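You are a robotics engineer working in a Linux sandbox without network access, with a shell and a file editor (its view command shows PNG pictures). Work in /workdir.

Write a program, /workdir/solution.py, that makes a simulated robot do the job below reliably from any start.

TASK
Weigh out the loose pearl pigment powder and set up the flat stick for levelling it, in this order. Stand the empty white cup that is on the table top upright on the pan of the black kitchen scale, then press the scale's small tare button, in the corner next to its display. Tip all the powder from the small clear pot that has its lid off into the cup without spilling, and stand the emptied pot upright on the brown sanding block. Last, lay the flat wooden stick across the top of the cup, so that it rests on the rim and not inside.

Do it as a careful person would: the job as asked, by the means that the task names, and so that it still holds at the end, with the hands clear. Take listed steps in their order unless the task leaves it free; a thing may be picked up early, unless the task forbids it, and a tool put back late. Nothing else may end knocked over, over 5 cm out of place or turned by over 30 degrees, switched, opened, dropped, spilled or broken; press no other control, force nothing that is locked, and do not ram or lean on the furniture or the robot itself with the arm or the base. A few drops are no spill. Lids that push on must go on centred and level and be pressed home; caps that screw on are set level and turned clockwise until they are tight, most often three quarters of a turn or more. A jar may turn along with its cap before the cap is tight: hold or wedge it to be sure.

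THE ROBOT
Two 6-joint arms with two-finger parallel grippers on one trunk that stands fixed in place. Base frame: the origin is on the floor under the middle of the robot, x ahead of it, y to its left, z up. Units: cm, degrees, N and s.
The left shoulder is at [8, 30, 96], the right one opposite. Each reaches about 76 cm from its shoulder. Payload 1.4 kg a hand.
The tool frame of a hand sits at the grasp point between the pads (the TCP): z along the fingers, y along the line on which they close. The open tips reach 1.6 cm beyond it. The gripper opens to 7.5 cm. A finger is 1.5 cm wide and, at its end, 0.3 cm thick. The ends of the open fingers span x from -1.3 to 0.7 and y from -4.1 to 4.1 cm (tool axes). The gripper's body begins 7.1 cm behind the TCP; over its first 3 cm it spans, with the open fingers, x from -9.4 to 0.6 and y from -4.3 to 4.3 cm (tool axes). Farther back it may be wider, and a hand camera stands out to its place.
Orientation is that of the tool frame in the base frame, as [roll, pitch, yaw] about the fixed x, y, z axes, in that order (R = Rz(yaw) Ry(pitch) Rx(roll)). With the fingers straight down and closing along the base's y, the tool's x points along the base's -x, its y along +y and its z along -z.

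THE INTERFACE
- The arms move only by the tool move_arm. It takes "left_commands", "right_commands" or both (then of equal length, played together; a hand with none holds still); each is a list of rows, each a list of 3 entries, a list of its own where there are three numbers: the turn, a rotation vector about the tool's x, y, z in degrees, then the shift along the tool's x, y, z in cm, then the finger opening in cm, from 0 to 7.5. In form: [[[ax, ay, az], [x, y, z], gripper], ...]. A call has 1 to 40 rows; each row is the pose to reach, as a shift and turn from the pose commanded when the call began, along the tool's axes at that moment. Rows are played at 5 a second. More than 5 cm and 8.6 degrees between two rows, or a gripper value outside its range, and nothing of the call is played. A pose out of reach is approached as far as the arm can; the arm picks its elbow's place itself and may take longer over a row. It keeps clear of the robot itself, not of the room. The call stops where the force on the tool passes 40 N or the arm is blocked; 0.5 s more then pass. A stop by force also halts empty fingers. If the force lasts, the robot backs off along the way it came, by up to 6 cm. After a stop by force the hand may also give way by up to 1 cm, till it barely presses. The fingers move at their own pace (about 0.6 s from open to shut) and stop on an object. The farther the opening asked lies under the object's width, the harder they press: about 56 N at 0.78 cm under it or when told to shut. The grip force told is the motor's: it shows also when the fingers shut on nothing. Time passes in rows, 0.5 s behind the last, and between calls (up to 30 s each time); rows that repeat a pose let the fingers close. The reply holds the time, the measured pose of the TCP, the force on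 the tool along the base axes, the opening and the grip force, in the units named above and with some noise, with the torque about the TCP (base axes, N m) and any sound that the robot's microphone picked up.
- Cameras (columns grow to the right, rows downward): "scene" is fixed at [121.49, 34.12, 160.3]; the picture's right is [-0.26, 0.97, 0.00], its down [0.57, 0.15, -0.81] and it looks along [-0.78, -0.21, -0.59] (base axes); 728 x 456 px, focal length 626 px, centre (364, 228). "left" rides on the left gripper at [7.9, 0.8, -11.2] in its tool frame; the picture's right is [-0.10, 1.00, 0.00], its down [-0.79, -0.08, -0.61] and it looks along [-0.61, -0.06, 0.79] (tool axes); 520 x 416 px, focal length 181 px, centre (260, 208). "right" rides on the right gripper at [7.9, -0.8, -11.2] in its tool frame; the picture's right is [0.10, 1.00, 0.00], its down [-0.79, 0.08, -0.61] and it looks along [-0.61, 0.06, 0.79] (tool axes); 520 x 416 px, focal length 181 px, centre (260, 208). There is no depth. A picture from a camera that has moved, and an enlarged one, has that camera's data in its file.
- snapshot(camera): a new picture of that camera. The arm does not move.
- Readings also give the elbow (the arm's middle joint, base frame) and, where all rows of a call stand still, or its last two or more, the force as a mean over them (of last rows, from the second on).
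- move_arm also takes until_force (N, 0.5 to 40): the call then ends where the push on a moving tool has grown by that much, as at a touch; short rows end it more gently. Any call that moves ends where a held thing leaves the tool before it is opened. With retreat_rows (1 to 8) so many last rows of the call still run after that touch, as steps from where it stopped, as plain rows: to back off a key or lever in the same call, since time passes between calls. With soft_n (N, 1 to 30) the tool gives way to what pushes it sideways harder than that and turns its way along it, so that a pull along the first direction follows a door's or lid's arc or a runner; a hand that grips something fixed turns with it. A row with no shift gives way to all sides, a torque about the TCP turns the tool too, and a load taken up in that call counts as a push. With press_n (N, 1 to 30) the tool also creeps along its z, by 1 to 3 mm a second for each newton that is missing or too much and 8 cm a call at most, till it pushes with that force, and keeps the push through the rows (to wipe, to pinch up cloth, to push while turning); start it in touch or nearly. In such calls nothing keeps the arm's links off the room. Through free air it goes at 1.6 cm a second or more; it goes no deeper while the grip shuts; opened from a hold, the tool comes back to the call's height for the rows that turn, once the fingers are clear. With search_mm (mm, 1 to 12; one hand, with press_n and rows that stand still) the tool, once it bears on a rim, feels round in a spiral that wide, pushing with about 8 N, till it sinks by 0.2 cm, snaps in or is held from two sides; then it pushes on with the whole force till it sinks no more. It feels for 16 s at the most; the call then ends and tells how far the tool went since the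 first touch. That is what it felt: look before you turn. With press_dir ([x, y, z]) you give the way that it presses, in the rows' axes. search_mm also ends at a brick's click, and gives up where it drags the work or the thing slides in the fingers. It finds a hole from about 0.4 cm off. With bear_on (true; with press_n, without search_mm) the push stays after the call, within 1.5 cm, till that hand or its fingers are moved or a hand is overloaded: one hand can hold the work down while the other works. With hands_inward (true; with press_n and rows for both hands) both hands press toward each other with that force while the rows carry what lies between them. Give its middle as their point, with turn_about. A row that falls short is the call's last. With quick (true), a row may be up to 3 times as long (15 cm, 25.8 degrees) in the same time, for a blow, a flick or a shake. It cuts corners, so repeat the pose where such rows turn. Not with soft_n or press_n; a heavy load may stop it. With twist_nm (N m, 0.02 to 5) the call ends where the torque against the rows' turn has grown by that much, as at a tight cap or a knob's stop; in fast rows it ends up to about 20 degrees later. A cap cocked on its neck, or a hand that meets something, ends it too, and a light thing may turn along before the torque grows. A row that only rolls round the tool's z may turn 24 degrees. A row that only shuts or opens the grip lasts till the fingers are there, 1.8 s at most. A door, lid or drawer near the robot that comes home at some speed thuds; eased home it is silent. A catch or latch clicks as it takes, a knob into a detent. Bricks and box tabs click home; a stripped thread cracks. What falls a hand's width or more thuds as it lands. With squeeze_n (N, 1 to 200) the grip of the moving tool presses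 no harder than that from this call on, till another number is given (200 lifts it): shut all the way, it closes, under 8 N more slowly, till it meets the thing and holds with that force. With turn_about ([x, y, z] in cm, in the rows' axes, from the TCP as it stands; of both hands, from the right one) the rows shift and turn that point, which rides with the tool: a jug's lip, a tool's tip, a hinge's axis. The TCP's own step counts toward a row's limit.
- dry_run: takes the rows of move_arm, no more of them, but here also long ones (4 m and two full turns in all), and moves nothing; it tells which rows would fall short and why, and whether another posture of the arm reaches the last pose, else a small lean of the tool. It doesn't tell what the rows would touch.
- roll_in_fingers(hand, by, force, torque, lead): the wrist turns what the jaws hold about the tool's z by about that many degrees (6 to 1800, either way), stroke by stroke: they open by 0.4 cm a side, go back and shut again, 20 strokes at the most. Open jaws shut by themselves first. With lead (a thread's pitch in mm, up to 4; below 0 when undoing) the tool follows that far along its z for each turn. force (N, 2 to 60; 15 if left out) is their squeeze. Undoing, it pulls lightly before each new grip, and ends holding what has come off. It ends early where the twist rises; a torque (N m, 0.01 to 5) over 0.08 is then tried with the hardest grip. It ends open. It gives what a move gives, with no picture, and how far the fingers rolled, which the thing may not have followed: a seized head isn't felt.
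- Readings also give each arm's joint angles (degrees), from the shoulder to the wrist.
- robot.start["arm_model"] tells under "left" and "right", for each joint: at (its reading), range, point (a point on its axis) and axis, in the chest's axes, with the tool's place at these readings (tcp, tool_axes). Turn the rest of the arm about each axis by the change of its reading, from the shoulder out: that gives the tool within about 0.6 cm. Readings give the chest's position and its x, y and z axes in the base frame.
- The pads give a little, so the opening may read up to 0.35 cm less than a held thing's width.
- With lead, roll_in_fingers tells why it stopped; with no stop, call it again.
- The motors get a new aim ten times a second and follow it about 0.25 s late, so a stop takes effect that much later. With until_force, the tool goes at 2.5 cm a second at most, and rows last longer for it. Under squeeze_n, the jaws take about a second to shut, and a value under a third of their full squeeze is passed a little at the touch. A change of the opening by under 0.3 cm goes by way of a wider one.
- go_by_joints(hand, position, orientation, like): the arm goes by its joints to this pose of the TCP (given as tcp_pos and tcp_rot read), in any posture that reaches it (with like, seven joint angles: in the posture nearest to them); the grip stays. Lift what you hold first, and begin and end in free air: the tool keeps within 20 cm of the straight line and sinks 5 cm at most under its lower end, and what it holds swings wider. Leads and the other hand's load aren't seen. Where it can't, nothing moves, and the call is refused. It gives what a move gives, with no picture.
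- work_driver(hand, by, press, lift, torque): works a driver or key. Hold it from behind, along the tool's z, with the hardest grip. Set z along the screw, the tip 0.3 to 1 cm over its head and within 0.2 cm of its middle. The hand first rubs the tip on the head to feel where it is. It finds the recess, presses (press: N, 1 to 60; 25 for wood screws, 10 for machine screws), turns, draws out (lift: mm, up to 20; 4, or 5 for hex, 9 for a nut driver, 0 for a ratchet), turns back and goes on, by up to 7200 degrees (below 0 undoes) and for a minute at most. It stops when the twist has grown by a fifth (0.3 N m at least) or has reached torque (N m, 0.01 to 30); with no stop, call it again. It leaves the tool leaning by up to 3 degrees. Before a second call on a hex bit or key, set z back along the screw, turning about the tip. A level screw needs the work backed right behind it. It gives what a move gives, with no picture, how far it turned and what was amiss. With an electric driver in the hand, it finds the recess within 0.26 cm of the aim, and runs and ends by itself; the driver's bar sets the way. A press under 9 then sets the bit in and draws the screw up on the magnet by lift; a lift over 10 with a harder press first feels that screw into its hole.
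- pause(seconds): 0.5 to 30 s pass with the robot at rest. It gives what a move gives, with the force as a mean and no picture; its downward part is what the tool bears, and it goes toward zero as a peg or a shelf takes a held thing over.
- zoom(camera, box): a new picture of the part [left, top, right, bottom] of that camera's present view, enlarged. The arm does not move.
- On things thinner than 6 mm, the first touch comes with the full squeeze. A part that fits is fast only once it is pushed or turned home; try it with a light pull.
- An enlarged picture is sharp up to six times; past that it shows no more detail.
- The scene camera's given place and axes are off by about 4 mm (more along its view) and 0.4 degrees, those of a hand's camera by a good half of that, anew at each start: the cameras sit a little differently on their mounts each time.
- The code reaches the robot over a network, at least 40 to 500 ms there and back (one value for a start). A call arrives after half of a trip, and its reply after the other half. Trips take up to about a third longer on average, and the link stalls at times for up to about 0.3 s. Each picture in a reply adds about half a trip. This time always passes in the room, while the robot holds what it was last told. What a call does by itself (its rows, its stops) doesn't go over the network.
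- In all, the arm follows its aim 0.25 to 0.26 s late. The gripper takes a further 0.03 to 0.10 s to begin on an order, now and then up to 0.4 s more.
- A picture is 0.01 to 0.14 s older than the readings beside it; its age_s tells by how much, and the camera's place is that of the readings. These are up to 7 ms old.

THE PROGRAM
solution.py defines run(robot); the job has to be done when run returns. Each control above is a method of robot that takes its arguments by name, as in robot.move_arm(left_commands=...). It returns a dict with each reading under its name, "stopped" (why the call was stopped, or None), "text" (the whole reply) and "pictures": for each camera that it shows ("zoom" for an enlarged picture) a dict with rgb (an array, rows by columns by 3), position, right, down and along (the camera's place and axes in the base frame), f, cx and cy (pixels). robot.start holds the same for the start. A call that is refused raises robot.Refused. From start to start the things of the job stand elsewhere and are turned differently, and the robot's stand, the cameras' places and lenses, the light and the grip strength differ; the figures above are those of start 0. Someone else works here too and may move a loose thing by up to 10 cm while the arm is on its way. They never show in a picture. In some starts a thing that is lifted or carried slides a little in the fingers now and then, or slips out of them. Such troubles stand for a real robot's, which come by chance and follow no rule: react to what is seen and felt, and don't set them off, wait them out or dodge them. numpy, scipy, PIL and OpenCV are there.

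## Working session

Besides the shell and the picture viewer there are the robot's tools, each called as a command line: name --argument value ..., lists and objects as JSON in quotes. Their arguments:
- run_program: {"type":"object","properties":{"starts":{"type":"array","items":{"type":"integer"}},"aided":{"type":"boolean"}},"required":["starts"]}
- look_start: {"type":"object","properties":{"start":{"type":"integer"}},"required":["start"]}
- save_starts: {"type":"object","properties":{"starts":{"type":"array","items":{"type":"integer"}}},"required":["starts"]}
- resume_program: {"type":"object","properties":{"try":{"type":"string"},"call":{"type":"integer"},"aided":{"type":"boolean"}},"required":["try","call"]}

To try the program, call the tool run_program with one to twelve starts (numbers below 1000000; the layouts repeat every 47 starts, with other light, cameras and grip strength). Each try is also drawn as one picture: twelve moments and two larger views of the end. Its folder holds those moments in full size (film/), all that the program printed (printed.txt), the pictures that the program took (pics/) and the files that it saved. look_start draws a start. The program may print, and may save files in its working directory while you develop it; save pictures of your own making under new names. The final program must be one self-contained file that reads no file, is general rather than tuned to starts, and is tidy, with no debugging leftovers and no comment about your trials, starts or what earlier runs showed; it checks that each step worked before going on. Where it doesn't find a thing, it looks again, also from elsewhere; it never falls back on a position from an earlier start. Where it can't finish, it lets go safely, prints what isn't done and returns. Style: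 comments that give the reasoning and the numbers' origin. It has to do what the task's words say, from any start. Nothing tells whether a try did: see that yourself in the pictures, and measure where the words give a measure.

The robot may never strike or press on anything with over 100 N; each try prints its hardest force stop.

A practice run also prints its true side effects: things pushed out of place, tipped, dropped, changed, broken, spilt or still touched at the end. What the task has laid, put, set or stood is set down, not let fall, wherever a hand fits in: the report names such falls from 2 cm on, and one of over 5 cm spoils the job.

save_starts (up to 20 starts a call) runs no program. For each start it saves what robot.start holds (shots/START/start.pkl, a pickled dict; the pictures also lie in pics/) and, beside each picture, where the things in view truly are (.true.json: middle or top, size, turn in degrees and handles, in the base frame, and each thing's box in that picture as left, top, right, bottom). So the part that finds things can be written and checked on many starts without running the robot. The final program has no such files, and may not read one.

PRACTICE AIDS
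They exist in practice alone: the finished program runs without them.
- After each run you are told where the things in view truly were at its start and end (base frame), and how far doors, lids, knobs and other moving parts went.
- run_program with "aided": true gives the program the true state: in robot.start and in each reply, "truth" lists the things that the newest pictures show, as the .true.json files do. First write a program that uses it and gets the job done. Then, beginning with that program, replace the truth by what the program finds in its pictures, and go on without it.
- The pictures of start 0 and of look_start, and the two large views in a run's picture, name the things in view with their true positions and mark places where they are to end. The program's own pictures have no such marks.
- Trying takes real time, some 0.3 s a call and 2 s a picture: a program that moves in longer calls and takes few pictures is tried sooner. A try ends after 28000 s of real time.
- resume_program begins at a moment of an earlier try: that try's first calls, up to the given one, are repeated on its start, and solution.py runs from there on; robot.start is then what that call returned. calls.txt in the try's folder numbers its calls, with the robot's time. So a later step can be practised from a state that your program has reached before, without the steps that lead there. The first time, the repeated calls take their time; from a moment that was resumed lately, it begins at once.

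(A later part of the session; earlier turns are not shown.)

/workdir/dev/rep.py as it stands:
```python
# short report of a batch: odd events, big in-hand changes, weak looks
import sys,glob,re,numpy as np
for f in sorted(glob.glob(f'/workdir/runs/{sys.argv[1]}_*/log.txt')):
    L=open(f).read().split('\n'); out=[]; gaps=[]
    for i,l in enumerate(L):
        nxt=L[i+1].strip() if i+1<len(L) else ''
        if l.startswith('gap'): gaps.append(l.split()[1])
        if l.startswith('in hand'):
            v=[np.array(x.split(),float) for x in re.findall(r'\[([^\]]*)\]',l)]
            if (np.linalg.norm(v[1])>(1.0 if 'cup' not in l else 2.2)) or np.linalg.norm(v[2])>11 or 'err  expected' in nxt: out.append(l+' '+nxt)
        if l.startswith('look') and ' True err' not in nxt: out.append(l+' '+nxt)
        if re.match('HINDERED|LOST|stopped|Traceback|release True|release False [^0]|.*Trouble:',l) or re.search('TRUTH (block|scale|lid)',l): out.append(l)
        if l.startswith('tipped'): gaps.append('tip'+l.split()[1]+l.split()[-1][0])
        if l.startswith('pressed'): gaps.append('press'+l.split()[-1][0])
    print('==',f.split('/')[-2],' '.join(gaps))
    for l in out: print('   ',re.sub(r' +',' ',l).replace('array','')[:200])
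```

run_program --starts '[75,76,77,78,79,83,87,89,90]'

```text
start 75: the program ran to its end; ended at 392 s after 159 calls; force stops 0; side effects: none; picture: runs/025_start75/film.png
truly, at the start (base frame, cm): mixing cup middle [71.1, 22.4, 94.7], turned 127.0 degrees; kitchen scale pan top [57.8, 3.8, 91.8], turned -90.0 degrees; kitchen scale tare button middle [47.4, -1.7, 91.9], slid to -0.0 (shut 0.0, open 0.2); pearl pigment pot middle [60.9, -12.3, 104.0], turned -81.0 degrees; sanding block middle [47.6, -26.5, 91.5], turned 71.0 degrees; stir stick middle [53.0, 28.8, 101.9], turned -105.0 degrees; lid middle [47.0, -13.2, 90.5], turned -90.0 degrees; gloss paint tin middle [53.0, 28.8, 95.9], turned -90.0 degrees; mixing drawer middle [61.5, -36.8, 76.5], slid to 0.0 (shut 0.0, open 38.0); gloss paint tin middle [60.0, -13.2, 95.9], turned -90.0 degrees; glove drawer middle [61.4, 14.5, 76.5], slid to 0.0 (shut 0.0, open 38.0); kitchen scale middle [56.0, 3.8, 90.9], turned -90.0 degrees
truly, at the end (base frame, cm): mixing cup middle [57.5, 3.6, 96.5], turned 127.0 degrees; kitchen scale pan top [57.8, 3.8, 91.8], turned -90.0 degrees; kitchen scale tare button middle [47.4, -1.7, 91.9], slid to -0.0 (shut 0.0, open 0.2); pearl pigment pot middle [47.6, -26.5, 95.2], turned -57.0 degrees; sanding block middle [47.6, -26.5, 91.5], turned 71.0 degrees; stir stick middle [57.4, 3.9, 101.4], turned -105.0 degrees
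truly, parts that move: kitchen scale tare button slides from 0 (shut) to 2 (open) mm: -0 at the start, -0 to 1.2 on the way, -0 at the end; mixing drawer slides from 0 (shut) to 380 (open) mm: 0 at the start, 0 to 0 on the way, 0 at the end; glove drawer slides from 0 (shut) to 380 (open) mm: 0 at the start, 0 to 0 on the way, 0 at the end; heat gun fan turns from 0 (shut) to 360 (open) degrees: 0 at the start, 0 to 0 on the way, 0 at the end
Done: the powder is in the tared cup, the pot is on the block and the stick lies across the rim.

start 76: the program ran to its end; ended at 377 s after 155 calls; force stops 0; side effects: none; picture: runs/025_start76/film.png
truly, at the start (base frame, cm): mixing cup middle [67.6, 21.2, 94.7], turned -32.0 degrees; kitchen scale pan top [52.8, -0.4, 91.8], turned -90.0 degrees; kitchen scale tare button middle [42.4, -5.9, 91.9], slid to -0.0 (shut 0.0, open 0.2); pearl pigment pot middle [55.9, -17.7, 104.0], turned 118.0 degrees; sanding block middle [59.9, -40.7, 91.5], turned 44.0 degrees; stir stick middle [48.0, 24.6, 101.9], turned -105.0 degrees; lid middle [42.0, -17.4, 90.5], turned -90.0 degrees; gloss paint tin middle [48.0, 24.6, 95.9], turned -90.0 degrees; gloss paint tin middle [55.0, -17.4, 95.9], turned -90.0 degrees; mixing drawer middle [56.5, -51.8, 76.5], slid to 0.0 (shut 0.0, open 38.0); kitchen scale middle [51.0, -0.4, 90.9], turned -90.0 degrees; clamp drawer middle [56.5, 60.2, 76.5], slid to 0.0 (shut 0.0, open 38.0); glove drawer middle [56.4, -0.5, 76.5], slid to 0.0 (shut 0.0, open 38.0)
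truly, at the end (base frame, cm): mixing cup middle [52.6, -0.5, 96.5], turned -50.0 degrees; kitchen scale pan top [52.8, -0.4, 91.8], turned -90.0 degrees; kitchen scale tare button middle [42.4, -5.9, 91.9], slid to -0.0 (shut 0.0, open 0.2); pearl pigment pot middle [59.5, -40.9, 95.2], turned 149.0 degrees; sanding block middle [59.9, -40.7, 91.5], turned 44.0 degrees; stir stick middle [52.8, -0.6, 101.4], turned -105.0 degrees
truly, parts that move: kitchen scale tare button slides from 0 (shut) to 2 (open) mm: -0 at the start, -0 to 1.3 on the way, -0 at the end; mixing drawer slides from 0 (shut) to 380 (open) mm: 0 at the start, 0 to 0 on the way, 0 at the end; clamp drawer slides from 0 (shut) to 380 (open) mm: 0 at the start, 0 to 0 on the way, 0 at the end; glove drawer slides from 0 (shut) to 380 (open) mm: 0 at the start, 0 to 0 on the way, 0 at the end; heat gun switch slides from 0 (shut) to 12 (open) mm: 0 at the start, 0 to 0 on the way, 0 at the end
Done: the powder is in the tared cup, the pot is on the block and the stick lies across the rim.

start 77: the program ran to its end; ended at 512 s after 192 calls; force stops 0; side effects: none; picture: runs/025_start77/film.png
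truly, at the start (base frame, cm): mixing cup middle [67.9, 24.1, 94.7], turned 108.0 degrees; kitchen scale pan top [57.8, 3.2, 91.8], turned -90.0 degrees; kitchen scale tare button middle [47.4, -2.3, 91.9], slid to -0.0 (shut 0.0, open 0.2); pearl pigment pot middle [59.8, -15.0, 104.0], turned 24.0 degrees; sanding block middle [56.4, -40.4, 91.5], turned 87.0 degrees; stir stick middle [53.0, 28.2, 101.9], turned -105.0 degrees; lid middle [47.0, -13.8, 90.5], turned -90.0 degrees; gloss paint tin middle [53.0, 28.2, 95.9], turned -90.0 degrees; gloss paint tin middle [60.0, -13.8, 95.9], turned -90.0 degrees; mixing drawer middle [61.5, -46.8, 76.5], slid to 0.0 (shut 0.0, open 38.0); kitchen scale middle [56.0, 3.2, 90.9], turned -90.0 degrees; glove drawer middle [61.4, 4.5, 76.5], slid to 0.0 (shut 0.0, open 38.0)
truly, at the end (base frame, cm): mixing cup middle [57.9, 2.9, 96.5], turned 86.0 degrees; kitchen scale pan top [57.8, 3.2, 91.8], turned -90.0 degrees; kitchen scale tare button middle [47.4, -2.3, 91.9], slid to -0.0 (shut 0.0, open 0.2); pearl pigment pot middle [56.4, -40.6, 95.2], turned -64.0 degrees; sanding block middle [56.4, -40.4, 91.5], turned 87.0 degrees; stir stick middle [58.0, 2.5, 101.4], turned -105.0 degrees
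truly, parts that move: kitchen scale tare button slides from 0 (shut) to 2 (open) mm: -0 at the start, -0 to 1.8 on the way, -0 at the end; mixing drawer slides from 0 (shut) to 380 (open) mm: 0 at the start, 0 to 0 on the way, 0 at the end; glove drawer slides from 0 (shut) to 380 (open) mm: 0 at the start, 0 to 0 on the way, 0 at the end
Done: the powder is in the tared cup, the pot is on the block and the stick lies across the rim.

start 78: the program ran to its end; ended at 419 s after 154 calls; force stops 0; side effects: none; picture: runs/025_start78/film.png
truly, at the start (base frame, cm): mixing cup middle [65.2, 2.2, 94.7], turned -151.0 degrees; kitchen scale pan top [47.8, -6.4, 91.8], turned -90.0 degrees; kitchen scale tare button middle [37.4, -11.9, 91.9], slid to -0.0 (shut 0.0, open 0.2); pearl pigment pot middle [50.9, -23.6, 104.0], turned 42.0 degrees; sanding block middle [51.0, -40.5, 91.5], turned -49.0 degrees; stir stick middle [43.0, 18.6, 101.9], turned -105.0 degrees; gloss paint tin middle [43.0, 18.6, 95.9], turned -90.0 degrees; lid middle [37.0, -23.4, 90.5], turned -90.0 degrees; clamp drawer middle [51.5, 35.2, 76.5], slid to 0.0 (shut 0.0, open 38.0); gloss paint tin middle [50.0, -23.4, 95.9], turned -90.0 degrees; kitchen scale middle [46.0, -6.4, 90.9], turned -90.0 degrees; glove drawer middle [51.4, -25.5, 76.5], slid to 0.0 (shut 0.0, open 38.0)
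truly, at the end (base frame, cm): mixing cup middle [48.0, -6.5, 96.5], turned -154.0 degrees; kitchen scale pan top [47.8, -6.4, 91.8], turned -90.0 degrees; kitchen scale tare button middle [37.4, -11.9, 91.9], slid to -0.0 (shut 0.0, open 0.2); pearl pigment pot middle [51.2, -40.6, 95.2], turned 52.0 degrees; sanding block middle [51.0, -40.5, 91.5], turned -49.0 degrees; stir stick middle [48.2, -6.8, 101.4], turned -105.0 degrees; lid middle [37.0, -23.4, 90.5], turned -90.0 degrees
truly, parts that move: kitchen scale tare button slides from 0 (shut) to 2 (open) mm: -0 at the start, -0 to 2 on the way, -0 at the end; clamp drawer slides from 0 (shut) to 380 (open) mm: 0 at the start, 0 to 0 on the way, 0 at the end; glove drawer slides from 0 (shut) to 380 (open) mm: 0 at the start, 0 to 0 on the way, 0 at the end
Done: the powder is in the tared cup, the pot is on the block and the stick lies across the rim.

start 79: the program ran to its end; ended at 377 s after 163 calls; force stops 0; side effects: none; picture: runs/025_start79/film.png
truly, at the start (base frame, cm): mixing cup middle [71.9, 23.4, 94.7], turned -82.0 degrees; kitchen scale pan top [57.8, 8.4, 91.8], turned -90.0 degrees; kitchen scale tare button middle [47.4, 2.9, 91.9], slid to -0.0 (shut 0.0, open 0.2); pearl pigment pot middle [60.4, -9.3, 104.0], turned 82.0 degrees; sanding block middle [62.3, -24.2, 91.5], turned 93.0 degrees; stir stick middle [53.0, 33.4, 101.9], turned -105.0 degrees; gloss paint tin middle [53.0, 33.4, 95.9], turned -90.0 degrees; lid middle [47.0, -8.6, 90.5], turned -90.0 degrees; kitchen scale middle [56.0, 8.4, 90.9], turned -90.0 degrees; gloss paint tin middle [60.0, -8.6, 95.9], turned -90.0 degrees; glove drawer middle [61.4, -5.5, 76.5], slid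 to 0.0 (shut 0.0, open 38.0); clamp drawer middle [61.5, 55.2, 76.5], slid to 0.0 (shut 0.0, open 38.0); mixing drawer middle [61.5, -56.8, 76.5], slid to 0.0 (shut 0.0, open 38.0)
truly, at the end (base frame, cm): mixing cup middle [57.6, 8.2, 96.5], turned -80.0 degrees; kitchen scale pan top [57.8, 8.4, 91.8], turned -90.0 degrees; kitchen scale tare button middle [47.4, 2.9, 91.9], slid to -0.0 (shut 0.0, open 0.2); pearl pigment pot middle [62.5, -23.7, 95.2], turned 98.0 degrees; sanding block middle [62.3, -24.2, 91.5], turned 93.0 degrees; stir stick middle [57.3, 8.0, 101.4], turned -105.0 degrees
truly, parts that move: kitchen scale tare button slides from 0 (shut) to 2 (open) mm: -0 at the start, -0 to 2 on the way, -0 at the end; glove drawer slides from 0 (shut) to 380 (open) mm: 0 at the start, 0 to 0 on the way, 0 at the end; clamp drawer slides from 0 (shut) to 380 (open) mm: 0 at the start, 0 to 0 on the way, 0 at the end; mixing drawer slides from 0 (shut) to 380 (open) mm: 0 at the start, 0 to 0 on the way, 0 at the end
Done: the powder is in the tared cup, the pot is on the block and the stick lies across the rim.

start 83: the program ran to its end; ended at 396 s after 159 calls; force stops 0; side effects: none; picture: runs/025_start83/film.png
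truly, at the start (base frame, cm): mixing cup middle [70.8, 23.5, 94.7], turned 79.0 degrees; kitchen scale pan top [52.8, 7.8, 91.8], turned -90.0 degrees; kitchen scale tare button middle [42.4, 2.3, 91.9], slid to -0.0 (shut 0.0, open 0.2); pearl pigment pot middle [57.0, -8.3, 104.0], turned 97.0 degrees; sanding block middle [51.5, -26.2, 91.5], turned 36.0 degrees; stir stick middle [48.0, 32.8, 101.9], turned -105.0 degrees; gloss paint tin middle [48.0, 32.8, 95.9], turned -90.0 degrees; lid middle [42.0, -9.2, 90.5], turned -90.0 degrees; kitchen scale middle [51.0, 7.8, 90.9], turned -90.0 degrees; mixing drawer middle [56.5, -41.8, 76.5], slid to 0.0 (shut 0.0, open 38.0); glove drawer middle [56.4, 9.5, 76.5], slid to 0.0 (shut 0.0, open 38.0); gloss paint tin middle [55.0, -9.2, 95.9], turned -90.0 degrees
truly, at the end (base frame, cm): mixing cup middle [52.3, 7.7, 96.5], turned 80.0 degrees; kitchen scale pan top [52.8, 7.8, 91.8], turned -90.0 degrees; kitchen scale tare button middle [42.4, 2.3, 91.9], slid to -0.0 (shut 0.0, open 0.2); pearl pigment pot middle [51.6, -26.2, 95.2], turned 111.0 degrees; sanding block middle [51.5, -26.2, 91.5], turned 36.0 degrees; stir stick middle [52.7, 7.2, 101.4], turned -105.0 degrees; gloss paint tin middle [48.0, 32.8, 95.9], turned -90.0 degrees
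truly, parts that move: kitchen scale tare button slides from 0 (shut) to 2 (open) mm: -0 at the start, -0 to 0.7 on the way, -0 at the end; mixing drawer slides from 0 (shut) to 380 (open) mm: 0 at the start, 0 to 0 on the way, 0 at the end; glove drawer slides from 0 (shut) to 380 (open) mm: 0 at the start, 0 to 0 on the way, 0 at the end
Done: the powder is in the tared cup, the pot is on the block and the stick lies across the rim.

start 87: the program ran to its end; ended at 350 s after 154 calls; force stops 0; side effects: none; picture: runs/025_start87/film.png
truly, at the start (base frame, cm): mixing cup middle [61.2, 23.3, 94.7], turned 27.0 degrees; kitchen scale pan top [52.8, -5.4, 91.8], turned -90.0 degrees; kitchen scale tare button middle [42.4, -10.9, 91.9], slid to -0.0 (shut 0.0, open 0.2); pearl pigment pot middle [56.1, -21.5, 104.0], turned -170.0 degrees; sanding block middle [50.0, -40.9, 91.5], turned 57.0 degrees; stir stick middle [48.0, 19.6, 101.9], turned -105.0 degrees; lid middle [42.0, -22.4, 90.5], turned -90.0 degrees; gloss paint tin middle [48.0, 19.6, 95.9], turned -90.0 degrees; gloss paint tin middle [55.0, -22.4, 95.9], turned -90.0 degrees; kitchen scale middle [51.0, -5.4, 90.9], turned -90.0 degrees; glove drawer middle [56.4, -5.5, 76.5], slid to 0.0 (shut 0.0, open 38.0); clamp drawer middle [56.5, 55.2, 76.5], slid to 0.0 (shut 0.0, open 38.0); mixing drawer middle [56.5, -56.8, 76.5], slid to 0.0 (shut 0.0, open 38.0)
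truly, at the end (base frame, cm): mixing cup middle [52.6, -5.6, 96.5], turned 39.0 degrees; kitchen scale pan top [52.8, -5.4, 91.8], turned -90.0 degrees; kitchen scale tare button middle [42.4, -10.9, 91.9], slid to -0.0 (shut 0.0, open 0.2); pearl pigment pot middle [50.0, -40.6, 95.2], turned 138.0 degrees; sanding block middle [50.0, -40.9, 91.5], turned 57.0 degrees; stir stick middle [52.5, -5.4, 101.4], turned -105.0 degrees
truly, parts that move: kitchen scale tare button slides from 0 (shut) to 2 (open) mm: -0 at the start, -0 to 2 on the way, -0 at the end; glove drawer slides from 0 (shut) to 380 (open) mm: 0 at the start, 0 to 0 on the way, 0 at the end; clamp drawer slides from 0 (shut) to 380 (open) mm: 0 at the start, 0 to 0 on the way, 0 at the end; mixing drawer slides from 0 (shut) to 380 (open) mm: 0 at the start, 0 to 0 on the way, 0 at the end
Done: the powder is in the tared cup, the pot is on the block and the stick lies across the rim.

start 89: the program ran to its end; ended at 414 s after 152 calls; force stops 0; side effects: mixing cup tipped; picture: runs/025_start89/film.png
truly, at the start (base frame, cm): mixing cup middle [74.6, 9.6, 94.7], turned -27.0 degrees; kitchen scale pan top [57.8, 2.8, 91.8], turned -90.0 degrees; kitchen scale tare button middle [47.4, -2.7, 91.9], slid to -0.0 (shut 0.0, open 0.2); pearl pigment pot middle [59.0, -15.9, 104.0], turned -86.0 degrees; sanding block middle [49.1, -30.4, 91.5], turned 131.0 degrees; stir stick middle [53.0, 27.8, 101.9], turned -105.0 degrees; lid middle [47.0, -14.2, 90.5], turned -90.0 degrees; gloss paint tin middle [53.0, 27.8, 95.9], turned -90.0 degrees; mixing drawer middle [61.5, -36.8, 76.5], slid to 0.0 (shut 0.0, open 38.0); gloss paint tin middle [60.0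, -14.2, 95.9], turned -90.0 degrees; glove drawer middle [61.4, 14.5, 76.5], slid to 0.0 (shut 0.0, open 38.0); kitchen scale middle [56.0, 2.8, 90.9], turned -90.0 degrees
truly, at the end (base frame, cm): mixing cup middle [73.9, 12.5, 93.5], turned 26.0 degrees; kitchen scale pan top [57.8, 2.8, 91.8], turned -90.0 degrees; kitchen scale tare button middle [47.4, -2.7, 91.9], slid to -0.0 (shut 0.0, open 0.2); pearl pigment pot middle [59.0, -15.9, 104.0], turned -86.0 degrees; sanding block middle [49.1, -30.4, 91.5], turned 131.0 degrees; stir stick middle [53.0, 27.8, 101.9], turned -105.0 degrees
truly, parts that move: kitchen scale tare button slides from 0 (shut) to 2 (open) mm: -0 at the start, -0 to -0 on the way, -0 at the end; mixing drawer slides from 0 (shut) to 380 (open) mm: 0 at the start, 0 to 0 on the way, 0 at the end; glove drawer slides from 0 (shut) to 380 (open) mm: 0 at the start, 0 to 0 on the way, 0 at the end
Stopped: the cup could not be picked up. Not done: standing the cup on the scale, pressing tare, tipping the powder into the cup, standing the pot on the block, laying the stick across the cup, the last check.

start 90: the program ran to its end; ended at 426 s after 176 calls; force stops 0; side effects: none; picture: runs/025_start90/film.png
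truly, at the start (base frame, cm): mixing cup middle [61.0, 28.5, 94.7], turned -90.0 degrees; kitchen scale pan top [52.8, 12.5, 91.8], turned -90.0 degrees; kitchen scale tare button middle [42.4, 7.0, 91.9], slid to -0.0 (shut 0.0, open 0.2); pearl pigment pot middle [55.4, -6.2, 104.0], turned 88.0 degrees; sanding block middle [57.3, -25.9, 91.5], turned 99.0 degrees; stir stick middle [48.0, 37.5, 101.9], turned -105.0 degrees; gloss paint tin middle [48.0, 37.5, 95.9], turned -90.0 degrees; kitchen scale middle [51.0, 12.5, 90.9], turned -90.0 degrees; lid middle [42.0, -4.5, 90.5], turned -90.0 degrees; glove drawer middle [56.4, -10.5, 76.5], slid to 0.0 (shut 0.0, open 38.0); gloss paint tin middle [55.0, -4.5, 95.9], turned -90.0 degrees; clamp drawer middle [56.5, 50.2, 76.5], slid to 0.0 (shut 0.0, open 38.0); mixing drawer middle [56.5, -61.8, 76.5], slid to 0.0 (shut 0.0, open 38.0)
truly, at the end (base frame, cm): mixing cup middle [52.3, 12.5, 96.5], turned -102.0 degrees; kitchen scale pan top [52.8, 12.5, 91.8], turned -90.0 degrees; kitchen scale tare button middle [42.4, 7.0, 91.9], slid to -0.0 (shut 0.0, open 0.2); pearl pigment pot middle [57.4, -25.8, 95.2], turned 157.0 degrees; sanding block middle [57.3, -25.9, 91.5], turned 99.0 degrees; stir stick middle [52.0, 12.5, 101.4], turned -104.0 degrees
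truly, parts that move: kitchen scale tare button slides from 0 (shut) to 2 (open) mm: -0 at the start, -0 to 0.6 on the way, -0 at the end; glove drawer slides from 0 (shut) to 380 (open) mm: 0 at the start, 0 to 0 on the way, 0 at the end; clamp drawer slides from 0 (shut) to 380 (open) mm: 0 at the start, 0 to 0 on the way, 0 at the end; mixing drawer slides from 0 (shut) to 380 (open) mm: 0 at the start, 0 to 0 on the way, 0 at the end; cam clamp lever turns from 0 (shut) to 90 (open) degrees: 0 at the start, 0 to 0 on the way, 0 at the end
Done: the powder is in the tared cup, the pot is on the block and the stick lies across the rim.
```

```bash
cd /workdir && python3 dev/rep.py 025; cat runs/025_start89/log.txt | head -150; ls runs/025_start89
```

```text
== 025_start75 1.16 pressT 5.41 tip150T 5.16 0.14
    in hand cup [70.1 23.98 92.31] [-0.22 0.43 0.39] [ 2.56 -2.81 0.04] 0.34 #19 call 52 t=144 err expected err
    in hand cup [58.43 4.86 94.28] [ 0.58 0.01 -0.17] [ 0.42 -2.27 0.02] 0.39 #21 call 55 t=150 err expected err
    in hand pot [ 60.5 -11.08 103.6 ] [-0.07 -0.01 0.05] [-2.63 0.42 -0.05] 0.36 #27 call 81 t=198 err expected err
    in hand pot [ 55.8 2.25 105.75] [ 0.44 -0.18 0.42] [ 1.47 1.83 -0.01] 0.2 #29 call 84 t=204 err expected err
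    in hand pot [ 60.11 6.24 102.62] [0.01 0. 0.03] [0.9 0.18 0.01] 0.44 #30 call 91 t=243 err expected err
    release True 0.7
    in hand pot [ 60.67 -11.18 108.39] [-0.11 0.09 -0.28] [0.09 2.16 0.01] 0.3 #31 call 94 t=252 err expected err
    in hand pot [ 60.93 -11.34 103.23] [-0.1 0.15 -0.8 ] [-0.9 -0.61 0. ] 0.31 #35 call 119 t=304 err expected err
    in hand pot [ 48.65 -25.73 105.49] [ 0.17 -0.13 -0.15] [0.14 0.3 0. ] 0.29 #37 call 122 t=313 err expected err
    in hand stick [ 52.75 29.4 103.69] [ 0.05 0.01 -0.07] [ 0.74 -0.31 0.32] 0.45 #41 call 143 t=359 err expected err
    in hand stick [ 57.47 3.87 105.67] [-0.33 0.22 -0.09] [-0.13 -0.92 0.42] 0.51 #43 call 146 t=365 err expected err
== 025_start76 0.95 pressT 5.24 tip170T 5.12 0.1
    in hand cup [67.63 21.65 92.18] [0.26 0.33 0.31] [ 1.92 -3.54 0.03] 0.45 #19 call 50 t=140 err expected err
    in hand cup [52.81 -0.18 94.41] [ 0.04 0.1 -0.03] [ 0.63 -0.38 0. ] 0.32 #21 call 53 t=147 err expected err
    in hand pot [ 55.82 -17.89 103.6 ] [ 0.06 -0.11 0.03] [-1.42 -0.34 -0.01] 0.28 #27 call 83 t=218 err expected err
    in hand pot [ 53.26 -3.16 104.93] [0.03 0. 0. ] [0.45 0.27 0.01] 0.38 #29 call 86 t=223 err expected err
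    in hand pot [ 53.51 -3.51 102.65] [-0.07 0.02 -0.08] [ 0.53 -1.19 -0.01] 0.38 #30 call 94 t=263 err expected err
    in hand pot [ 55.91 -17.8 105.48] [ 0.07 -0.04 0.02] [ 0.71 -2.62 0.01] 0.31 #31 call 97 t=268 err expected err
    in hand pot [ 55.8 -17.89 104.23] [ 0.01 -0.23 0.06] [-0. 0.47 0. ] 0.33 #35 call 117 t=296 err expected err
    in hand pot [ 60.1 -40.52 105.57] [ 0.06 0.16 -0.01] [-0.79 -0.4 -0. ] 0.34 #37 call 120 t=301 err expected err
    in hand stick [ 47.84 24.74 103.81] [-0.1 0.12 -0.02] [ 0.2 -0.49 -0.14] 0.51 #41 call 139 t=344 err expected err
    in hand stick [ 52.65 -0.14 105.39] [ 0.22 -0.03 -0.16] [ 0.06 -0.81 0.13] 0.54 #43 call 142 t=350 err expected err
== 025_start77 1.09 pressT 5.22 5.08 tip160T 5.36 0.17
    in hand cup [67.9 23.73 91.6 ] [ 0.31 -0.67 -0.31] [-1.13 -1.26 -0.01] 0.28 #19 call 51 t=139 err expected err
    in hand cup [57.89 3.09 94.44] [ 0.41 -0.05 0.17] [-0.91 -1.81 0. ] 0.36 #21 call 54 t=145 err expected err
    in hand pot [ 59.66 -15.26 103.02] [ 0.03 -0.14 0.11] [-2.62 1.38 -0.06] 0.3 #27 call 81 t=195 err expected err
    stopped stopped in row 10 (left hand): the held thing left the tool; the commanded pose is now the measured one
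    LOST pot stopped in row 10 (left hand): the held thing left the tool; the commanded pose is now the measured one 2.89
    in hand pot [ 59.24 -12.92 102.2 ] [-0.06 -0.04 -0.11] [-2.55 0.62 -0.07] 0.3 #32 call 116 t=331 err expected err
    in hand pot [ 57.89 6.36 109.11] [ 0.09 0.04 -1.08] [ 2.11 1.09 -0.13] 0.23 #34 call 119 t=338 err expected err
    in hand pot [ 57.73 5.85 102.2 ] [ 0.43 -0.07 -0.56] [ 0.23 -2.99 -0.01] 0.34 #35 call 127 t=373 err expected err
    in hand pot [ 59.73 -13.02 105.07] [ 0.17 0.07 -0.67] [-0.42 -2.26 0.01] 0.31 #36 call 130 t=378 err expected err
    in hand pot [ 59.21 -12.71 104.14] [ 0.12 -0.05 0.1 ] [1.27 0.19 0. ] 0.28 #40 call 151 t=421 err expected err
    in hand pot [ 56.92 -40.68 105.25] [ 0.19 0.14 -0.13] [-4.11 -0.34 -0.01] 0.37 #42 call 154 t=430 err expected err
    in hand stick [ 52.36 28.8 103.91] [ 0.33 0.17 -0.14] [ 0.75 -0.84 -0.24] 0.53 #46 call 176 t=478 err expected err
    in hand stick [ 57.59 2.87 105.28] [-0.13 -0.02 -0.04] [ 0.43 -0.82 -0.31] 0.58 #48 call 179 t=484 err expected err
== 025_start78 0.91 pressT 5.27 tip170T 5.2 0.13
    in hand cup [64.53 1.58 92.82] [ 0.12 -0.56 -0.04] [-1.61 0.31 0.03] 0.43 #19 call 55 t=163 err expected err
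    in hand cup [46.98 -6.13 94.44] [ 0.18 -0.05 0.1 ] [-0.35 -2.17 -0.01] 0.4 #21 call 58 t=172 err expected err
    in hand pot [ 50.02 -23.45 103.74] [ 0.06 -0.01 0.06] [ 1.49 -0.38 0.01] 0.29 #27 call 87 t=250 err expected err
    in hand pot [ 44.2 -4.62 105.21] [-0.06 0.11 -0.24] [ 1.07 -1.42 -0.01] 0.16 #29 call 90 t=257 err expected err
    in hand pot [ 47.23 -9.26 103.27] [0.18 0.06 0.2 ] [-1.37 2.45 0.01] 0.32 #30 call 96 t=284 err expected err
    in hand pot [ 49.8 -23.48 105.39] [-0. 0.01 -0.01] [ 0.79 -0.6 0. ] 0.38 #31 call 99 t=290 err expected err
    in hand pot [ 49.95 -24.07 103.62] [-0.11 -0.26 0.01] [0.89 0.29 0.01] 0.37 #35 call 116 t=322 err expected err
    in hand pot [ 50.34 -40.08 105.75] [ 0.17 0.13 -0.02] [-0.55 -0.18 0. ] 0.39 #37 call 119 t=328 err expected err
    in hand stick [ 42.23 19.23 103.65] [ 0.09 0.13 -0.12] [ 0.42 -1.45 -1.26] 0.5 #41 call 138 t=378 err expected err
    in hand stick [ 47.03 -6.25 105.1 ] [-0.02 0.15 0. ] [ 0.62 -0.17 0.3 ] 0.55 #43 call 141 t=385 err expected err
== 025_start79 0.7 pressT 5.26 tip170T 5.24 0.12
    in hand cup [71.84 22.77 92.3 ] [0.44 0.33 0.26] [ 0.56 -3.05 -0.01] 0.38 #19 call 54 t=143 err expected err
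    in hand cup [56.96 7.22 94.76] [-0.09 0.04 -0.02] [ 0.07 0.03 -0. ] 0.37 #21 call 57 t=150 err expected err
    in hand pot [ 59.45 -10.39 102.8 ] [-0.09 0.06 -0.04] [ 1.79 -0.27 0.04] 0.33 #27 call 85 t=197 err expected err
    in hand pot [ 57.07 10.45 105.7 ] [ 0.04 -0.04 -0.05] [-0.38 -0.1 -0. ] 0.31 #29 call 88 t=203 err expected err
    in hand pot [ 57.29 10.12 102.75] [ 0.02 -0.01 0.04] [-0.6 0.36 -0.02] 0.34 #30 call 96 t=242 err expected err
    in hand pot [ 59.09 -10.56 105.51] [-0.2 0.02 -0.2 ] [-0.25 1.34 0.01] 0.35 #31 call 99 t=247 err expected err
    in hand pot [ 59.39 -10.99 104.39] [-0.07 -0.1 -0.02] [ 0.37 0.01 -0. ] 0.38 #35 call 121 t=292 err expected err
    in hand pot [ 60.57 -25.05 104.7 ] [-0.16 0.06 -0.04] [-0.82 1.34 -0.01] 0.37 #37 call 124 t=297 err expected err
    in hand stick [ 53.12 32.36 103.98] [ 0.12 -0.15 -0.03] [-0.51 -1.17 0.86] 0.44 #41 call 147 t=344 err expected err
    in hand stick [ 56.99 6.85 105.4 ] [ 0.04 0.26 -0.1 ] [ 0.12 -1.32 1. ] 0.58 #43 call 150 t=350 err expected err
== 025_start83 0.86 pressT 5.1 tip170T 5.22 0.15
    in hand cup [70.5 24.39 92.27] [ 0.17 -0.48 -0. ] [-1.88 -1.54 -0. ] 0.36 #18 call 50 t=146 err expected err
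    in hand cup [52.56 8.86 94.38] [ 0.37 -0.12 0.07] [ 0.14 -1.9 0. ] 0.41 #20 call 53 t=155 err expected err
    in hand pot [ 56.78 -7.08 102.42] [-0.12 0.02 -0.15] [-0.55 1.24 -0.01] 0.35 #26 call 84 t=210 err expected err
    in hand pot [ 54.41 10.71 110.92] [ 0.18 -0.12 0.18] [ 0.7 0.36 -0.01] 0.26 #28 call 87 t=218 err expected err
    in hand pot [ 54.67 10.58 104. ] [0.01 0.11 0.07] [-0.17 1.02 -0.01] 0.21 #29 call 93 t=246 err expected err
    in hand pot [ 56.7 -7.24 112.57] [ 0.12 0.04 -0.17] [-0.92 -3.66 0.02] 0.31 #30 call 96 t=254 err expected err
    in hand pot [ 56.59 -7.25 104.1 ] [ 0.03 -0.08 -0.04] [-0.47 0.27 -0. ] 0.27 #34 call 116 t=303 err expected err
    in hand pot [ 52.86 -25.39 105.29] [ 0.27 -0.12 -0.04] [ 0.14 0.91 -0. ] 0.33 #36 call 119 t=309 err expected err
    in hand stick [ 46.66 34.67 103.8 ] [ 0.31 0.36 -0.08] [ 0.62 -0.35 -1.24] 0.51 #40 call 143 t=360 err expected err
    in hand stick [ 52.07 8.8 105.45] [ 0.08 0.07 -0.03] [ 0.87 -0.15 0.73] 0.6 #42 call 146 t=366 err expected err
== 025_start87 0.71 pressT 5.3 tip170T 5.15 0.12
    in hand cup [62.08 22.87 92.08] [ 1.32 0.29 -0.19] [ 2.41 -6.12 0.38] 0.39 #19 call 50 t=136 err expected err
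    in hand cup [51.91 -4.92 94.66] [-0.25 0.07 0.11] [ 1.09 1.98 -0.01] 0.41 #21 call 53 t=144 err expected err
    in hand pot [ 55.78 -21.59 103.41] [ 0.02 -0.08 -0.01] [-0.72 0.5 -0.01] 0.17 #27 call 82 t=208 err expected err
    in hand pot [ 52.25 -8.59 105.25] [0.1 0.1 0.01] [1.82 0.27 0.02] 0.26 #29 call 85 t=212 err expected err
    in hand pot [ 52.08 -8.94 103.01] [-0.13 0.02 -0.15] [ 0.21 -0.35 -0. ] 0.31 #30 call 91 t=237 err expected err
    in hand pot [ 55.7 -21.66 105.59] [ 0.03 -0.1 0.05] [-1.08 0.49 0. ] 0.38 #31 call 94 t=244 err expected err
    in hand pot [ 55.65 -21.97 104.21] [-0.11 -0.12 0.01] [ 0.85 0.77 -0. ] 0.33 #35 call 114 t=271 err expected err
    in hand pot [ 49.65 -40.56 105.13] [ 0. 0.22 -0.03] [-1.15 -0.47 -0. ] 0.32 #37 call 117 t=276 err expected err
    in hand stick [ 47.47 19.92 103.82] [-0.07 0.05 -0.03] [-0.29 -0.41 0.02] 0.48 #41 call 138 t=317 err expected err
    in hand stick [ 52.23 -5.62 105.62] [-0.1 -0.13 0.01] [0.3 0.78 0.24] 0.54 #43 call 141 t=322 err expected err
== 025_start89 1.23 0.0 0.02 0.0 0.0 0.0
    look cup [76.22 6.88 90. ] 0.02 outline 0.06 rise 0.0 #19 call 58 t=152 False err
    look cup [70.34 15.33 90. ] -0.03 outline 0.09 rise 0.21999999999999997 #21 call 65 t=183 False err
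    look cup [70.54 15.07 90. ] -0.04 outline 0.1 rise 0.21999999999999997 #23 call 72 t=214 False err
    look cup [69.9 15.47 90. ] -0.2 outline 0.08 rise -0.22000000000000003 #24 call 77 t=219 False err
    look cup [70.4 15.35 90. ] -0.03 outline 0.1 rise 0.21999999999999997 #25 call 82 t=228 False err
    look cup [70.45 15.24 90. ] -0.03 outline 0.06 rise 0.21999999999999997 #27 call 89 t=257 False err
    look cup [70.3 15.53 90. ] -0.22 outline 0.05 rise 0.0 #28 call 93 t=262 False err
    look cup [69.94 15.64 90. ] -0.05 outline 0.07 rise 0.44000000000000006 #29 call 98 t=270 False err
    look cup [70.57 15.21 90. ] -0.05 outline 0.09 rise 0.0 #31 call 105 t=300 False err
    look cup [70.37 15.45 90. ] -0.23 outline 0.06 rise 0.0 #32 call 112 t=307 False err
    look cup [70.32 15.35 90. ] -0.03 outline 0.11 rise 0.44000000000000006 #33 call 117 t=315 False err
    look cup [70.47 15.19 90. ] -0.04 outline 0.1 rise -0.22000000000000003 #35 call 124 t=345 False err
    look cup [70.38 15.46 90. ] -0.21 outline 0.06 rise 0.0 #36 call 128 t=349 False err
    look cup [70.39 15.28 90. ] -0.05 outline 0.1 rise 0.21999999999999997 #37 call 133 t=357 False err
    look cup [70.44 15.21 90. ] -0.05 outline 0.1 rise 0.21999999999999997 #39 call 140 t=387 False err
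    look cup [70. 15.39 90. ] -0.21 outline 0.07 rise -0.22000000000000003 #40 call 144 t=391 False err
    look cup [70.39 15.3 90. ] -0.04 outline 0.1 rise 0.44000000000000006 #41 call 149 t=400 False err
    Traceback (most recent call last):
    <run_path>.Trouble: the cup could not be picked up
== 025_start90 0.61 pressT 5.19 tip170T 5.4 0.15
    in hand cup [62.22 27.32 92.42] [-0.06 0.4 0.38] [ 1.29 -1.8 0. ] 0.38 #20 call 74 t=199 err expected err
    in hand cup [53.89 11.45 95.06] [0.06 0.14 0.13] [ 1.54 1. -0.01] 0.43 #22 call 77 t=206 err expected err
    in hand pot [ 55.81 -7.54 102.98] [-0.11 -0.08 -0.08] [0.5 1.17 0. ] 0.3 #28 call 103 t=252 err expected err
    in hand pot [ 53.18 14.27 106.16] [0.09 0.08 0.03] [-0.65 -1.13 -0. ] 0.29 #30 call 106 t=258 err expected err
    in hand pot [ 53.02 14.44 102.98] [0. 0. 0.05] [-0.04 0.58 0. ] 0.35 #31 call 112 t=283 err expected err
    in hand pot [ 55.58 -7.7 105.57] [-0.14 0.08 -0.31] [0.1 1.26 0.01] 0.27 #32 call 115 t=289 err expected err
    in hand pot [ 56.26 -8.23 104.29] [ 0.06 -0.22 0.08] [ 0.2 -0.52 -0. ] 0.32 #36 call 134 t=333 err expected err
    in hand pot [ 56.99 -26.75 104.97] [ 0.05 0.32 -0.09] [-0.59 1.03 -0.01] 0.27 #38 call 137 t=338 err expected err
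    in hand stick [ 49.89 36.23 104.04] [-0.03 -0.01 -0.02] [ 0.16 -0.65 0.6 ] 0.48 #42 call 160 t=392 err expected err
    in hand stick [ 53.23 10.91 105.04] [ 0.01 0.06 -0.1 ] [-0.42 -0.62 0.38] 0.57 #44 call 163 t=398 err expected err
seek tin 1 [(array([ 60.24, -15.32,  90.  ]), 0.44, np.False_)]
     #1 call 6 t=7 err 
seek tin 2 [(array([53.45, 27.17, 90.  ]), 0.38, np.False_)]
     #2 call 6 t=7 err 
seek cup [(array([75.16,  8.51, 90.  ]), 0.45, np.False_)]
     #3 call 6 t=7 err 
seek scale [(array([56.24,  2.  , 90.  ]), 0.47, np.False_)]
     #4 call 6 t=7 err 
seek stick [(array([ 53.59,  27.04, 101.8 ]), 0.54, np.False_)]
     #5 call 6 t=7 err 
seek block [(array([ 49.07, -31.24,  90.  ]), 0.49, np.False_)]
     #6 call 6 t=7 err 
seek lid [(array([ 47.12, -15.08,  90.  ]), 0.49, np.False_)]
     #7 call 6 t=7 err 
seek pot [(array([ 59.2 , -17.09, 101.8 ]), 0.46, np.False_)]
     #8 call 6 t=7 err 
route left [ 0.   12.24] [21.14 12.75]
route left [ 0.   11.69] [12.78 13.06]
route left [ 0.  10.9] [13.03 10.9 ]
cal [27, 34, 25] [1.85 1.51 0.8 ]
route left [ 0.   11.81] [11.47 14.43]
cal [27, 34, 25, 22] [1.82 1.81 1.28 1.88]
route left [ 0.   10.97] [14.15 11.02]
no match left
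route left [0.   7.71] [11.59  7.71]
cal [27, 34, 25, 22, 48] [1.24 1.87 1.97 1.53 1.78]
route left [0.   6.27] [ 7.38 12.06]
cal [27, 34, 25, 22, 48, 33] [1.4  1.66 1.23 1.78 2.   1.42]
route left [0.   9.28] [12.34 22.54]
route right [ 0.   16.14] [21.34 16.23]
route right [0.   9.47] [16.18  9.47]
route right [0.   3.06] [9.61 3.06]
cal [27, 34, 25, 22, 48, 33, 36, 46, 36] [1.61 2.18 2.28 2.12 1.76 1.2  1.84 1.29 1.85]
route right [0.   2.83] [ 2.41 12.83]
cal [27, 34, 25, 22, 48, 33, 36, 46, 36, 37] [1.67 2.15 2.21 2.22 1.74 1.17 2.22 2.14 1.31 2.23]
route right [ 0.   12.89] [12.51 18.49]
cal [27, 34, 25, 22, 48, 33, 36, 46, 36, 37, 17] [1.81 1.95 2.03 2.15 1.64 1.2  1.5  2.12 1.7  2.36 2.01]
route right [ 0.   12.95] [18.69 12.95]
cal [27, 34, 25, 22, 48, 33, 36, 46, 36, 37, 17, 26] [1.75 1.99 2.12 2.12 1.77 1.18 1.43 2.23 1.71 2.2  2.47 2.15]
route right [0.   4.95] [12.92  4.95]
cal [27, 34, 25, 22, 48, 33, 36, 46, 36, 37, 17, 26, 38] [1.78 1.99 2.25 2.14 1.8  1.21 1.58 2.3  1.7  1.97 2.57 1.94 1.54]
route right [0.03 3.47] [ 5.04 21.1 ]
seek tin 1 [(array([ 59.91, -16.4 ,  90.  ]), 0.46, np.False_)]
     #9 call 38 t=115 err 
seek tin 2 [(array([54.6 , 26.31, 90.  ]), 0.4, np.False_)]
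     #10 call 38 t=115 err 
seek cup [(array([75.61,  6.97, 90.  ]), 0.46, np.False_)]
     #11 call 38 t=115 err 
seek scale [(array([56.53,  1.02, 90.  ]), 0.47, np.False_)]
     #12 call 38 t=115 err 
seek stick [(array([ 54.79,  26.24, 101.8 ]), 0.53, np.False_)]
     #13 call 38 t=115 err 
seek block [(array([ 48.25, -32.06,  90.  ]), 0.48, np.False_)]
     #14 call 38 t=115 err 
seek lid [(array([ 46.85, -15.83,  90.  ]), 0.49, np.False_)]
     #15 call 38 t=115 err 
seek pot [(array([ 58.92, -18.19, 101.8 ]), 0.46, np.False_)]
     #16 call 38 t=115 err 
plan 31.03529061984112 left of 4
route left [0.   2.97] [22.62  2.97]
no match left
far cup [75.74  6.98 90.  ] 0.33 near 0.33
look cup [75.73  6.98 90.  ] 0.33 outline 0.35 rise 0.0
     #17 call 43 t=134 True err 
  settle [ 0.09 -0.07  0.74]
  settle [ 0.13 -0.13  0.73]
  settle [ 0.17 -0.05  0.48]
far cup [75.8   6.49 90.  ] 0.3 near 0.3
look cup [75.8  6.5 90. ] 0.3 outline 0.3 rise 0.0
     #18 call 50 t=140 True err 
  settle [0.06 0.41 0.41]
  settle [0.03 0.28 0.4 ]
  settle [-0.   -0.01  0.41]
gap 1.23
far cup [82.16  1.87 90.  ] 0.11 near 0.02
look cup [76.22  6.88 90.  ] 0.02 outline 0.06 rise 0.0
     #19 call 58 t=152 False err 
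route left [0.   1.59] [-1.77 22.52]
far cup [70.62 15.22 90.  ] 0.22 near 0.01
look cup [70.62 15.22 90.  ] 0.22 outline 0.22 rise 0.0
     #20 call 61 t=167 True err 
plan 22.864363050948977 left of 17
route left [0.   2.65] [22.3   2.65]
no match left
far cup [63.8  22.11 90.  ] 0.1 near -0.03
look cup [70.34 15.33 90.  ] -0.03 outline 0.09 rise 0.21999999999999997
     #21 call 65 t=183 False err 
route left [0.   3.41] [ 2.7  22.52]
far cup [70.63 15.21 90.  ] 0.23 near 0.23
look cup [70.63 15.21 90.  ] 0.23 outline 0.23 rise 0.0
     #22 call 68 t=198 True err 
plan 22.865455467208047 left of 17
route left [0.   2.65] [22.81  2.65]
no match left
far cup [59.76 17.69 90.  ] 0.15 near -0.04
look cup [70.54 15.07 90.  ] -0.04 outline 0.1 rise 0.21999999999999997
     #23 call 72 t=214 False err 
  settle [-0.06  0.04 -0.24]
  settle [ 0.01  0.01 -0.12]
far cup [59.54 13.77 90.  ] 0.02 near -0.2
look cup [69.9  15.47 90.  ] -0.2 outline 0.08 rise -0.22000000000000003
     #24 call 77 t=219 False err 
  settle [ 0.01  0.01 -0.12]
gap 0.0
far cup [58.82 17.7  90.  ] 0.19 near -0.03
look cup [70.4  15.35 90.  ] -0.03 outline 0.1 rise 0.21999999999999997
     #25 call 82 t=228 False err 
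route left [0.   3.49] [ 2.55 22.52]
far cup [70.63 15.21 90.  ] 0.22 near 0.22
look cup [70.63 15.21 90.  ] 0.22 outline 0.22 rise 0.0
     #26 call 85 t=242 True err 
plan 22.865323991322168 left of 17
route left [0.   2.65] [22.31  2.65]
no match left
far cup [60.46 19.55 90.  ] 0.09 near -0.03
look cup [70.45 15.24 90.  ] -0.03 outline 0.06 rise 0.21999999999999997
     #27 call 89 t=257 False err 
  settle [-0.02  0.1  -0.16]
far cup [58.78 12.8  90.  ] 0.03 near -0.22
look cup [70.3  15.53 90.  ] -0.22 outline 0.05 rise 0.0
     #28 call 93 t=262 False err 
  settle [-0.02  0.1  -0.16]
gap 0.02
far cup [58.85 17.82 90.  ] 0.18 near -0.05
look cup [69.94 15.64 90.  ] -0.05 outline 0.07 rise 0.44000000000000006
     #29 call 98 t=270 False err 
route left [0.   3.26] [ 1.75 22.52]
far cup [70.63 15.21 90.  ] 0.23 near 0.23
look cup [70.63 15.21 90.  ] 0.23 outline 0.23 rise 0.0
     #30 call 101 t=284 True err 
plan 22.865370241517994 left of 17
route left [0.   2.65] [22.31  2.65]
no match left
far cup [60.1  18.78 90.  ] 0.11 near -0.05
look cup [70.57 15.21 90.  ] -0.05 outline 0.09 rise 0.0
     #31 call 105 t=300 False err 
  settle [-0.09  0.   -0.28]
  settle [-0.02  0.03 -0.24]
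  settle [ 0.16 -0.12  0.71]
far cup [59.23 13.56 90.  ] 0.02 near -0.23
look cup [70.37 15.45 90.  ] -0.23 outline 0.06 rise 0.0
     #32 call 112 t=307 False err 
  settle [-0.01  0.11 -0.05]
gap 0.0
far cup [58.88 17.83 90.  ] 0.19 near -0.03
look cup [70.32 15.35 90.  ] -0.03 outline 0.11 rise 0.44000000000000006
     #33 call 117 t=315 False err 
route left [0.  3.4] [ 2.16 22.52]
far cup [70.63 15.21 90.  ] 0.23 near 0.22
look cup [70.63 15.21 90.  ] 0.22 outline 0.22 rise 0.0
calls.txt
film
film.png
log.txt
look008.pkl
look016.pkl
look017.pkl
look018.pkl
look019.pkl
look020.pkl
look021.pkl
look022.pkl
look023.pkl
look024.pkl
look025.pkl
look026.pkl
look027.pkl
look028.pkl
look029.pkl
look030.pkl
look031.pkl
look032.pkl
look033.pkl
look034.pkl
look035.pkl
look036.pkl
look037.pkl
look038.pkl
look039.pkl
look040.pkl
look041.pkl
look042.pkl
pics
printed.txt
solution.py
```

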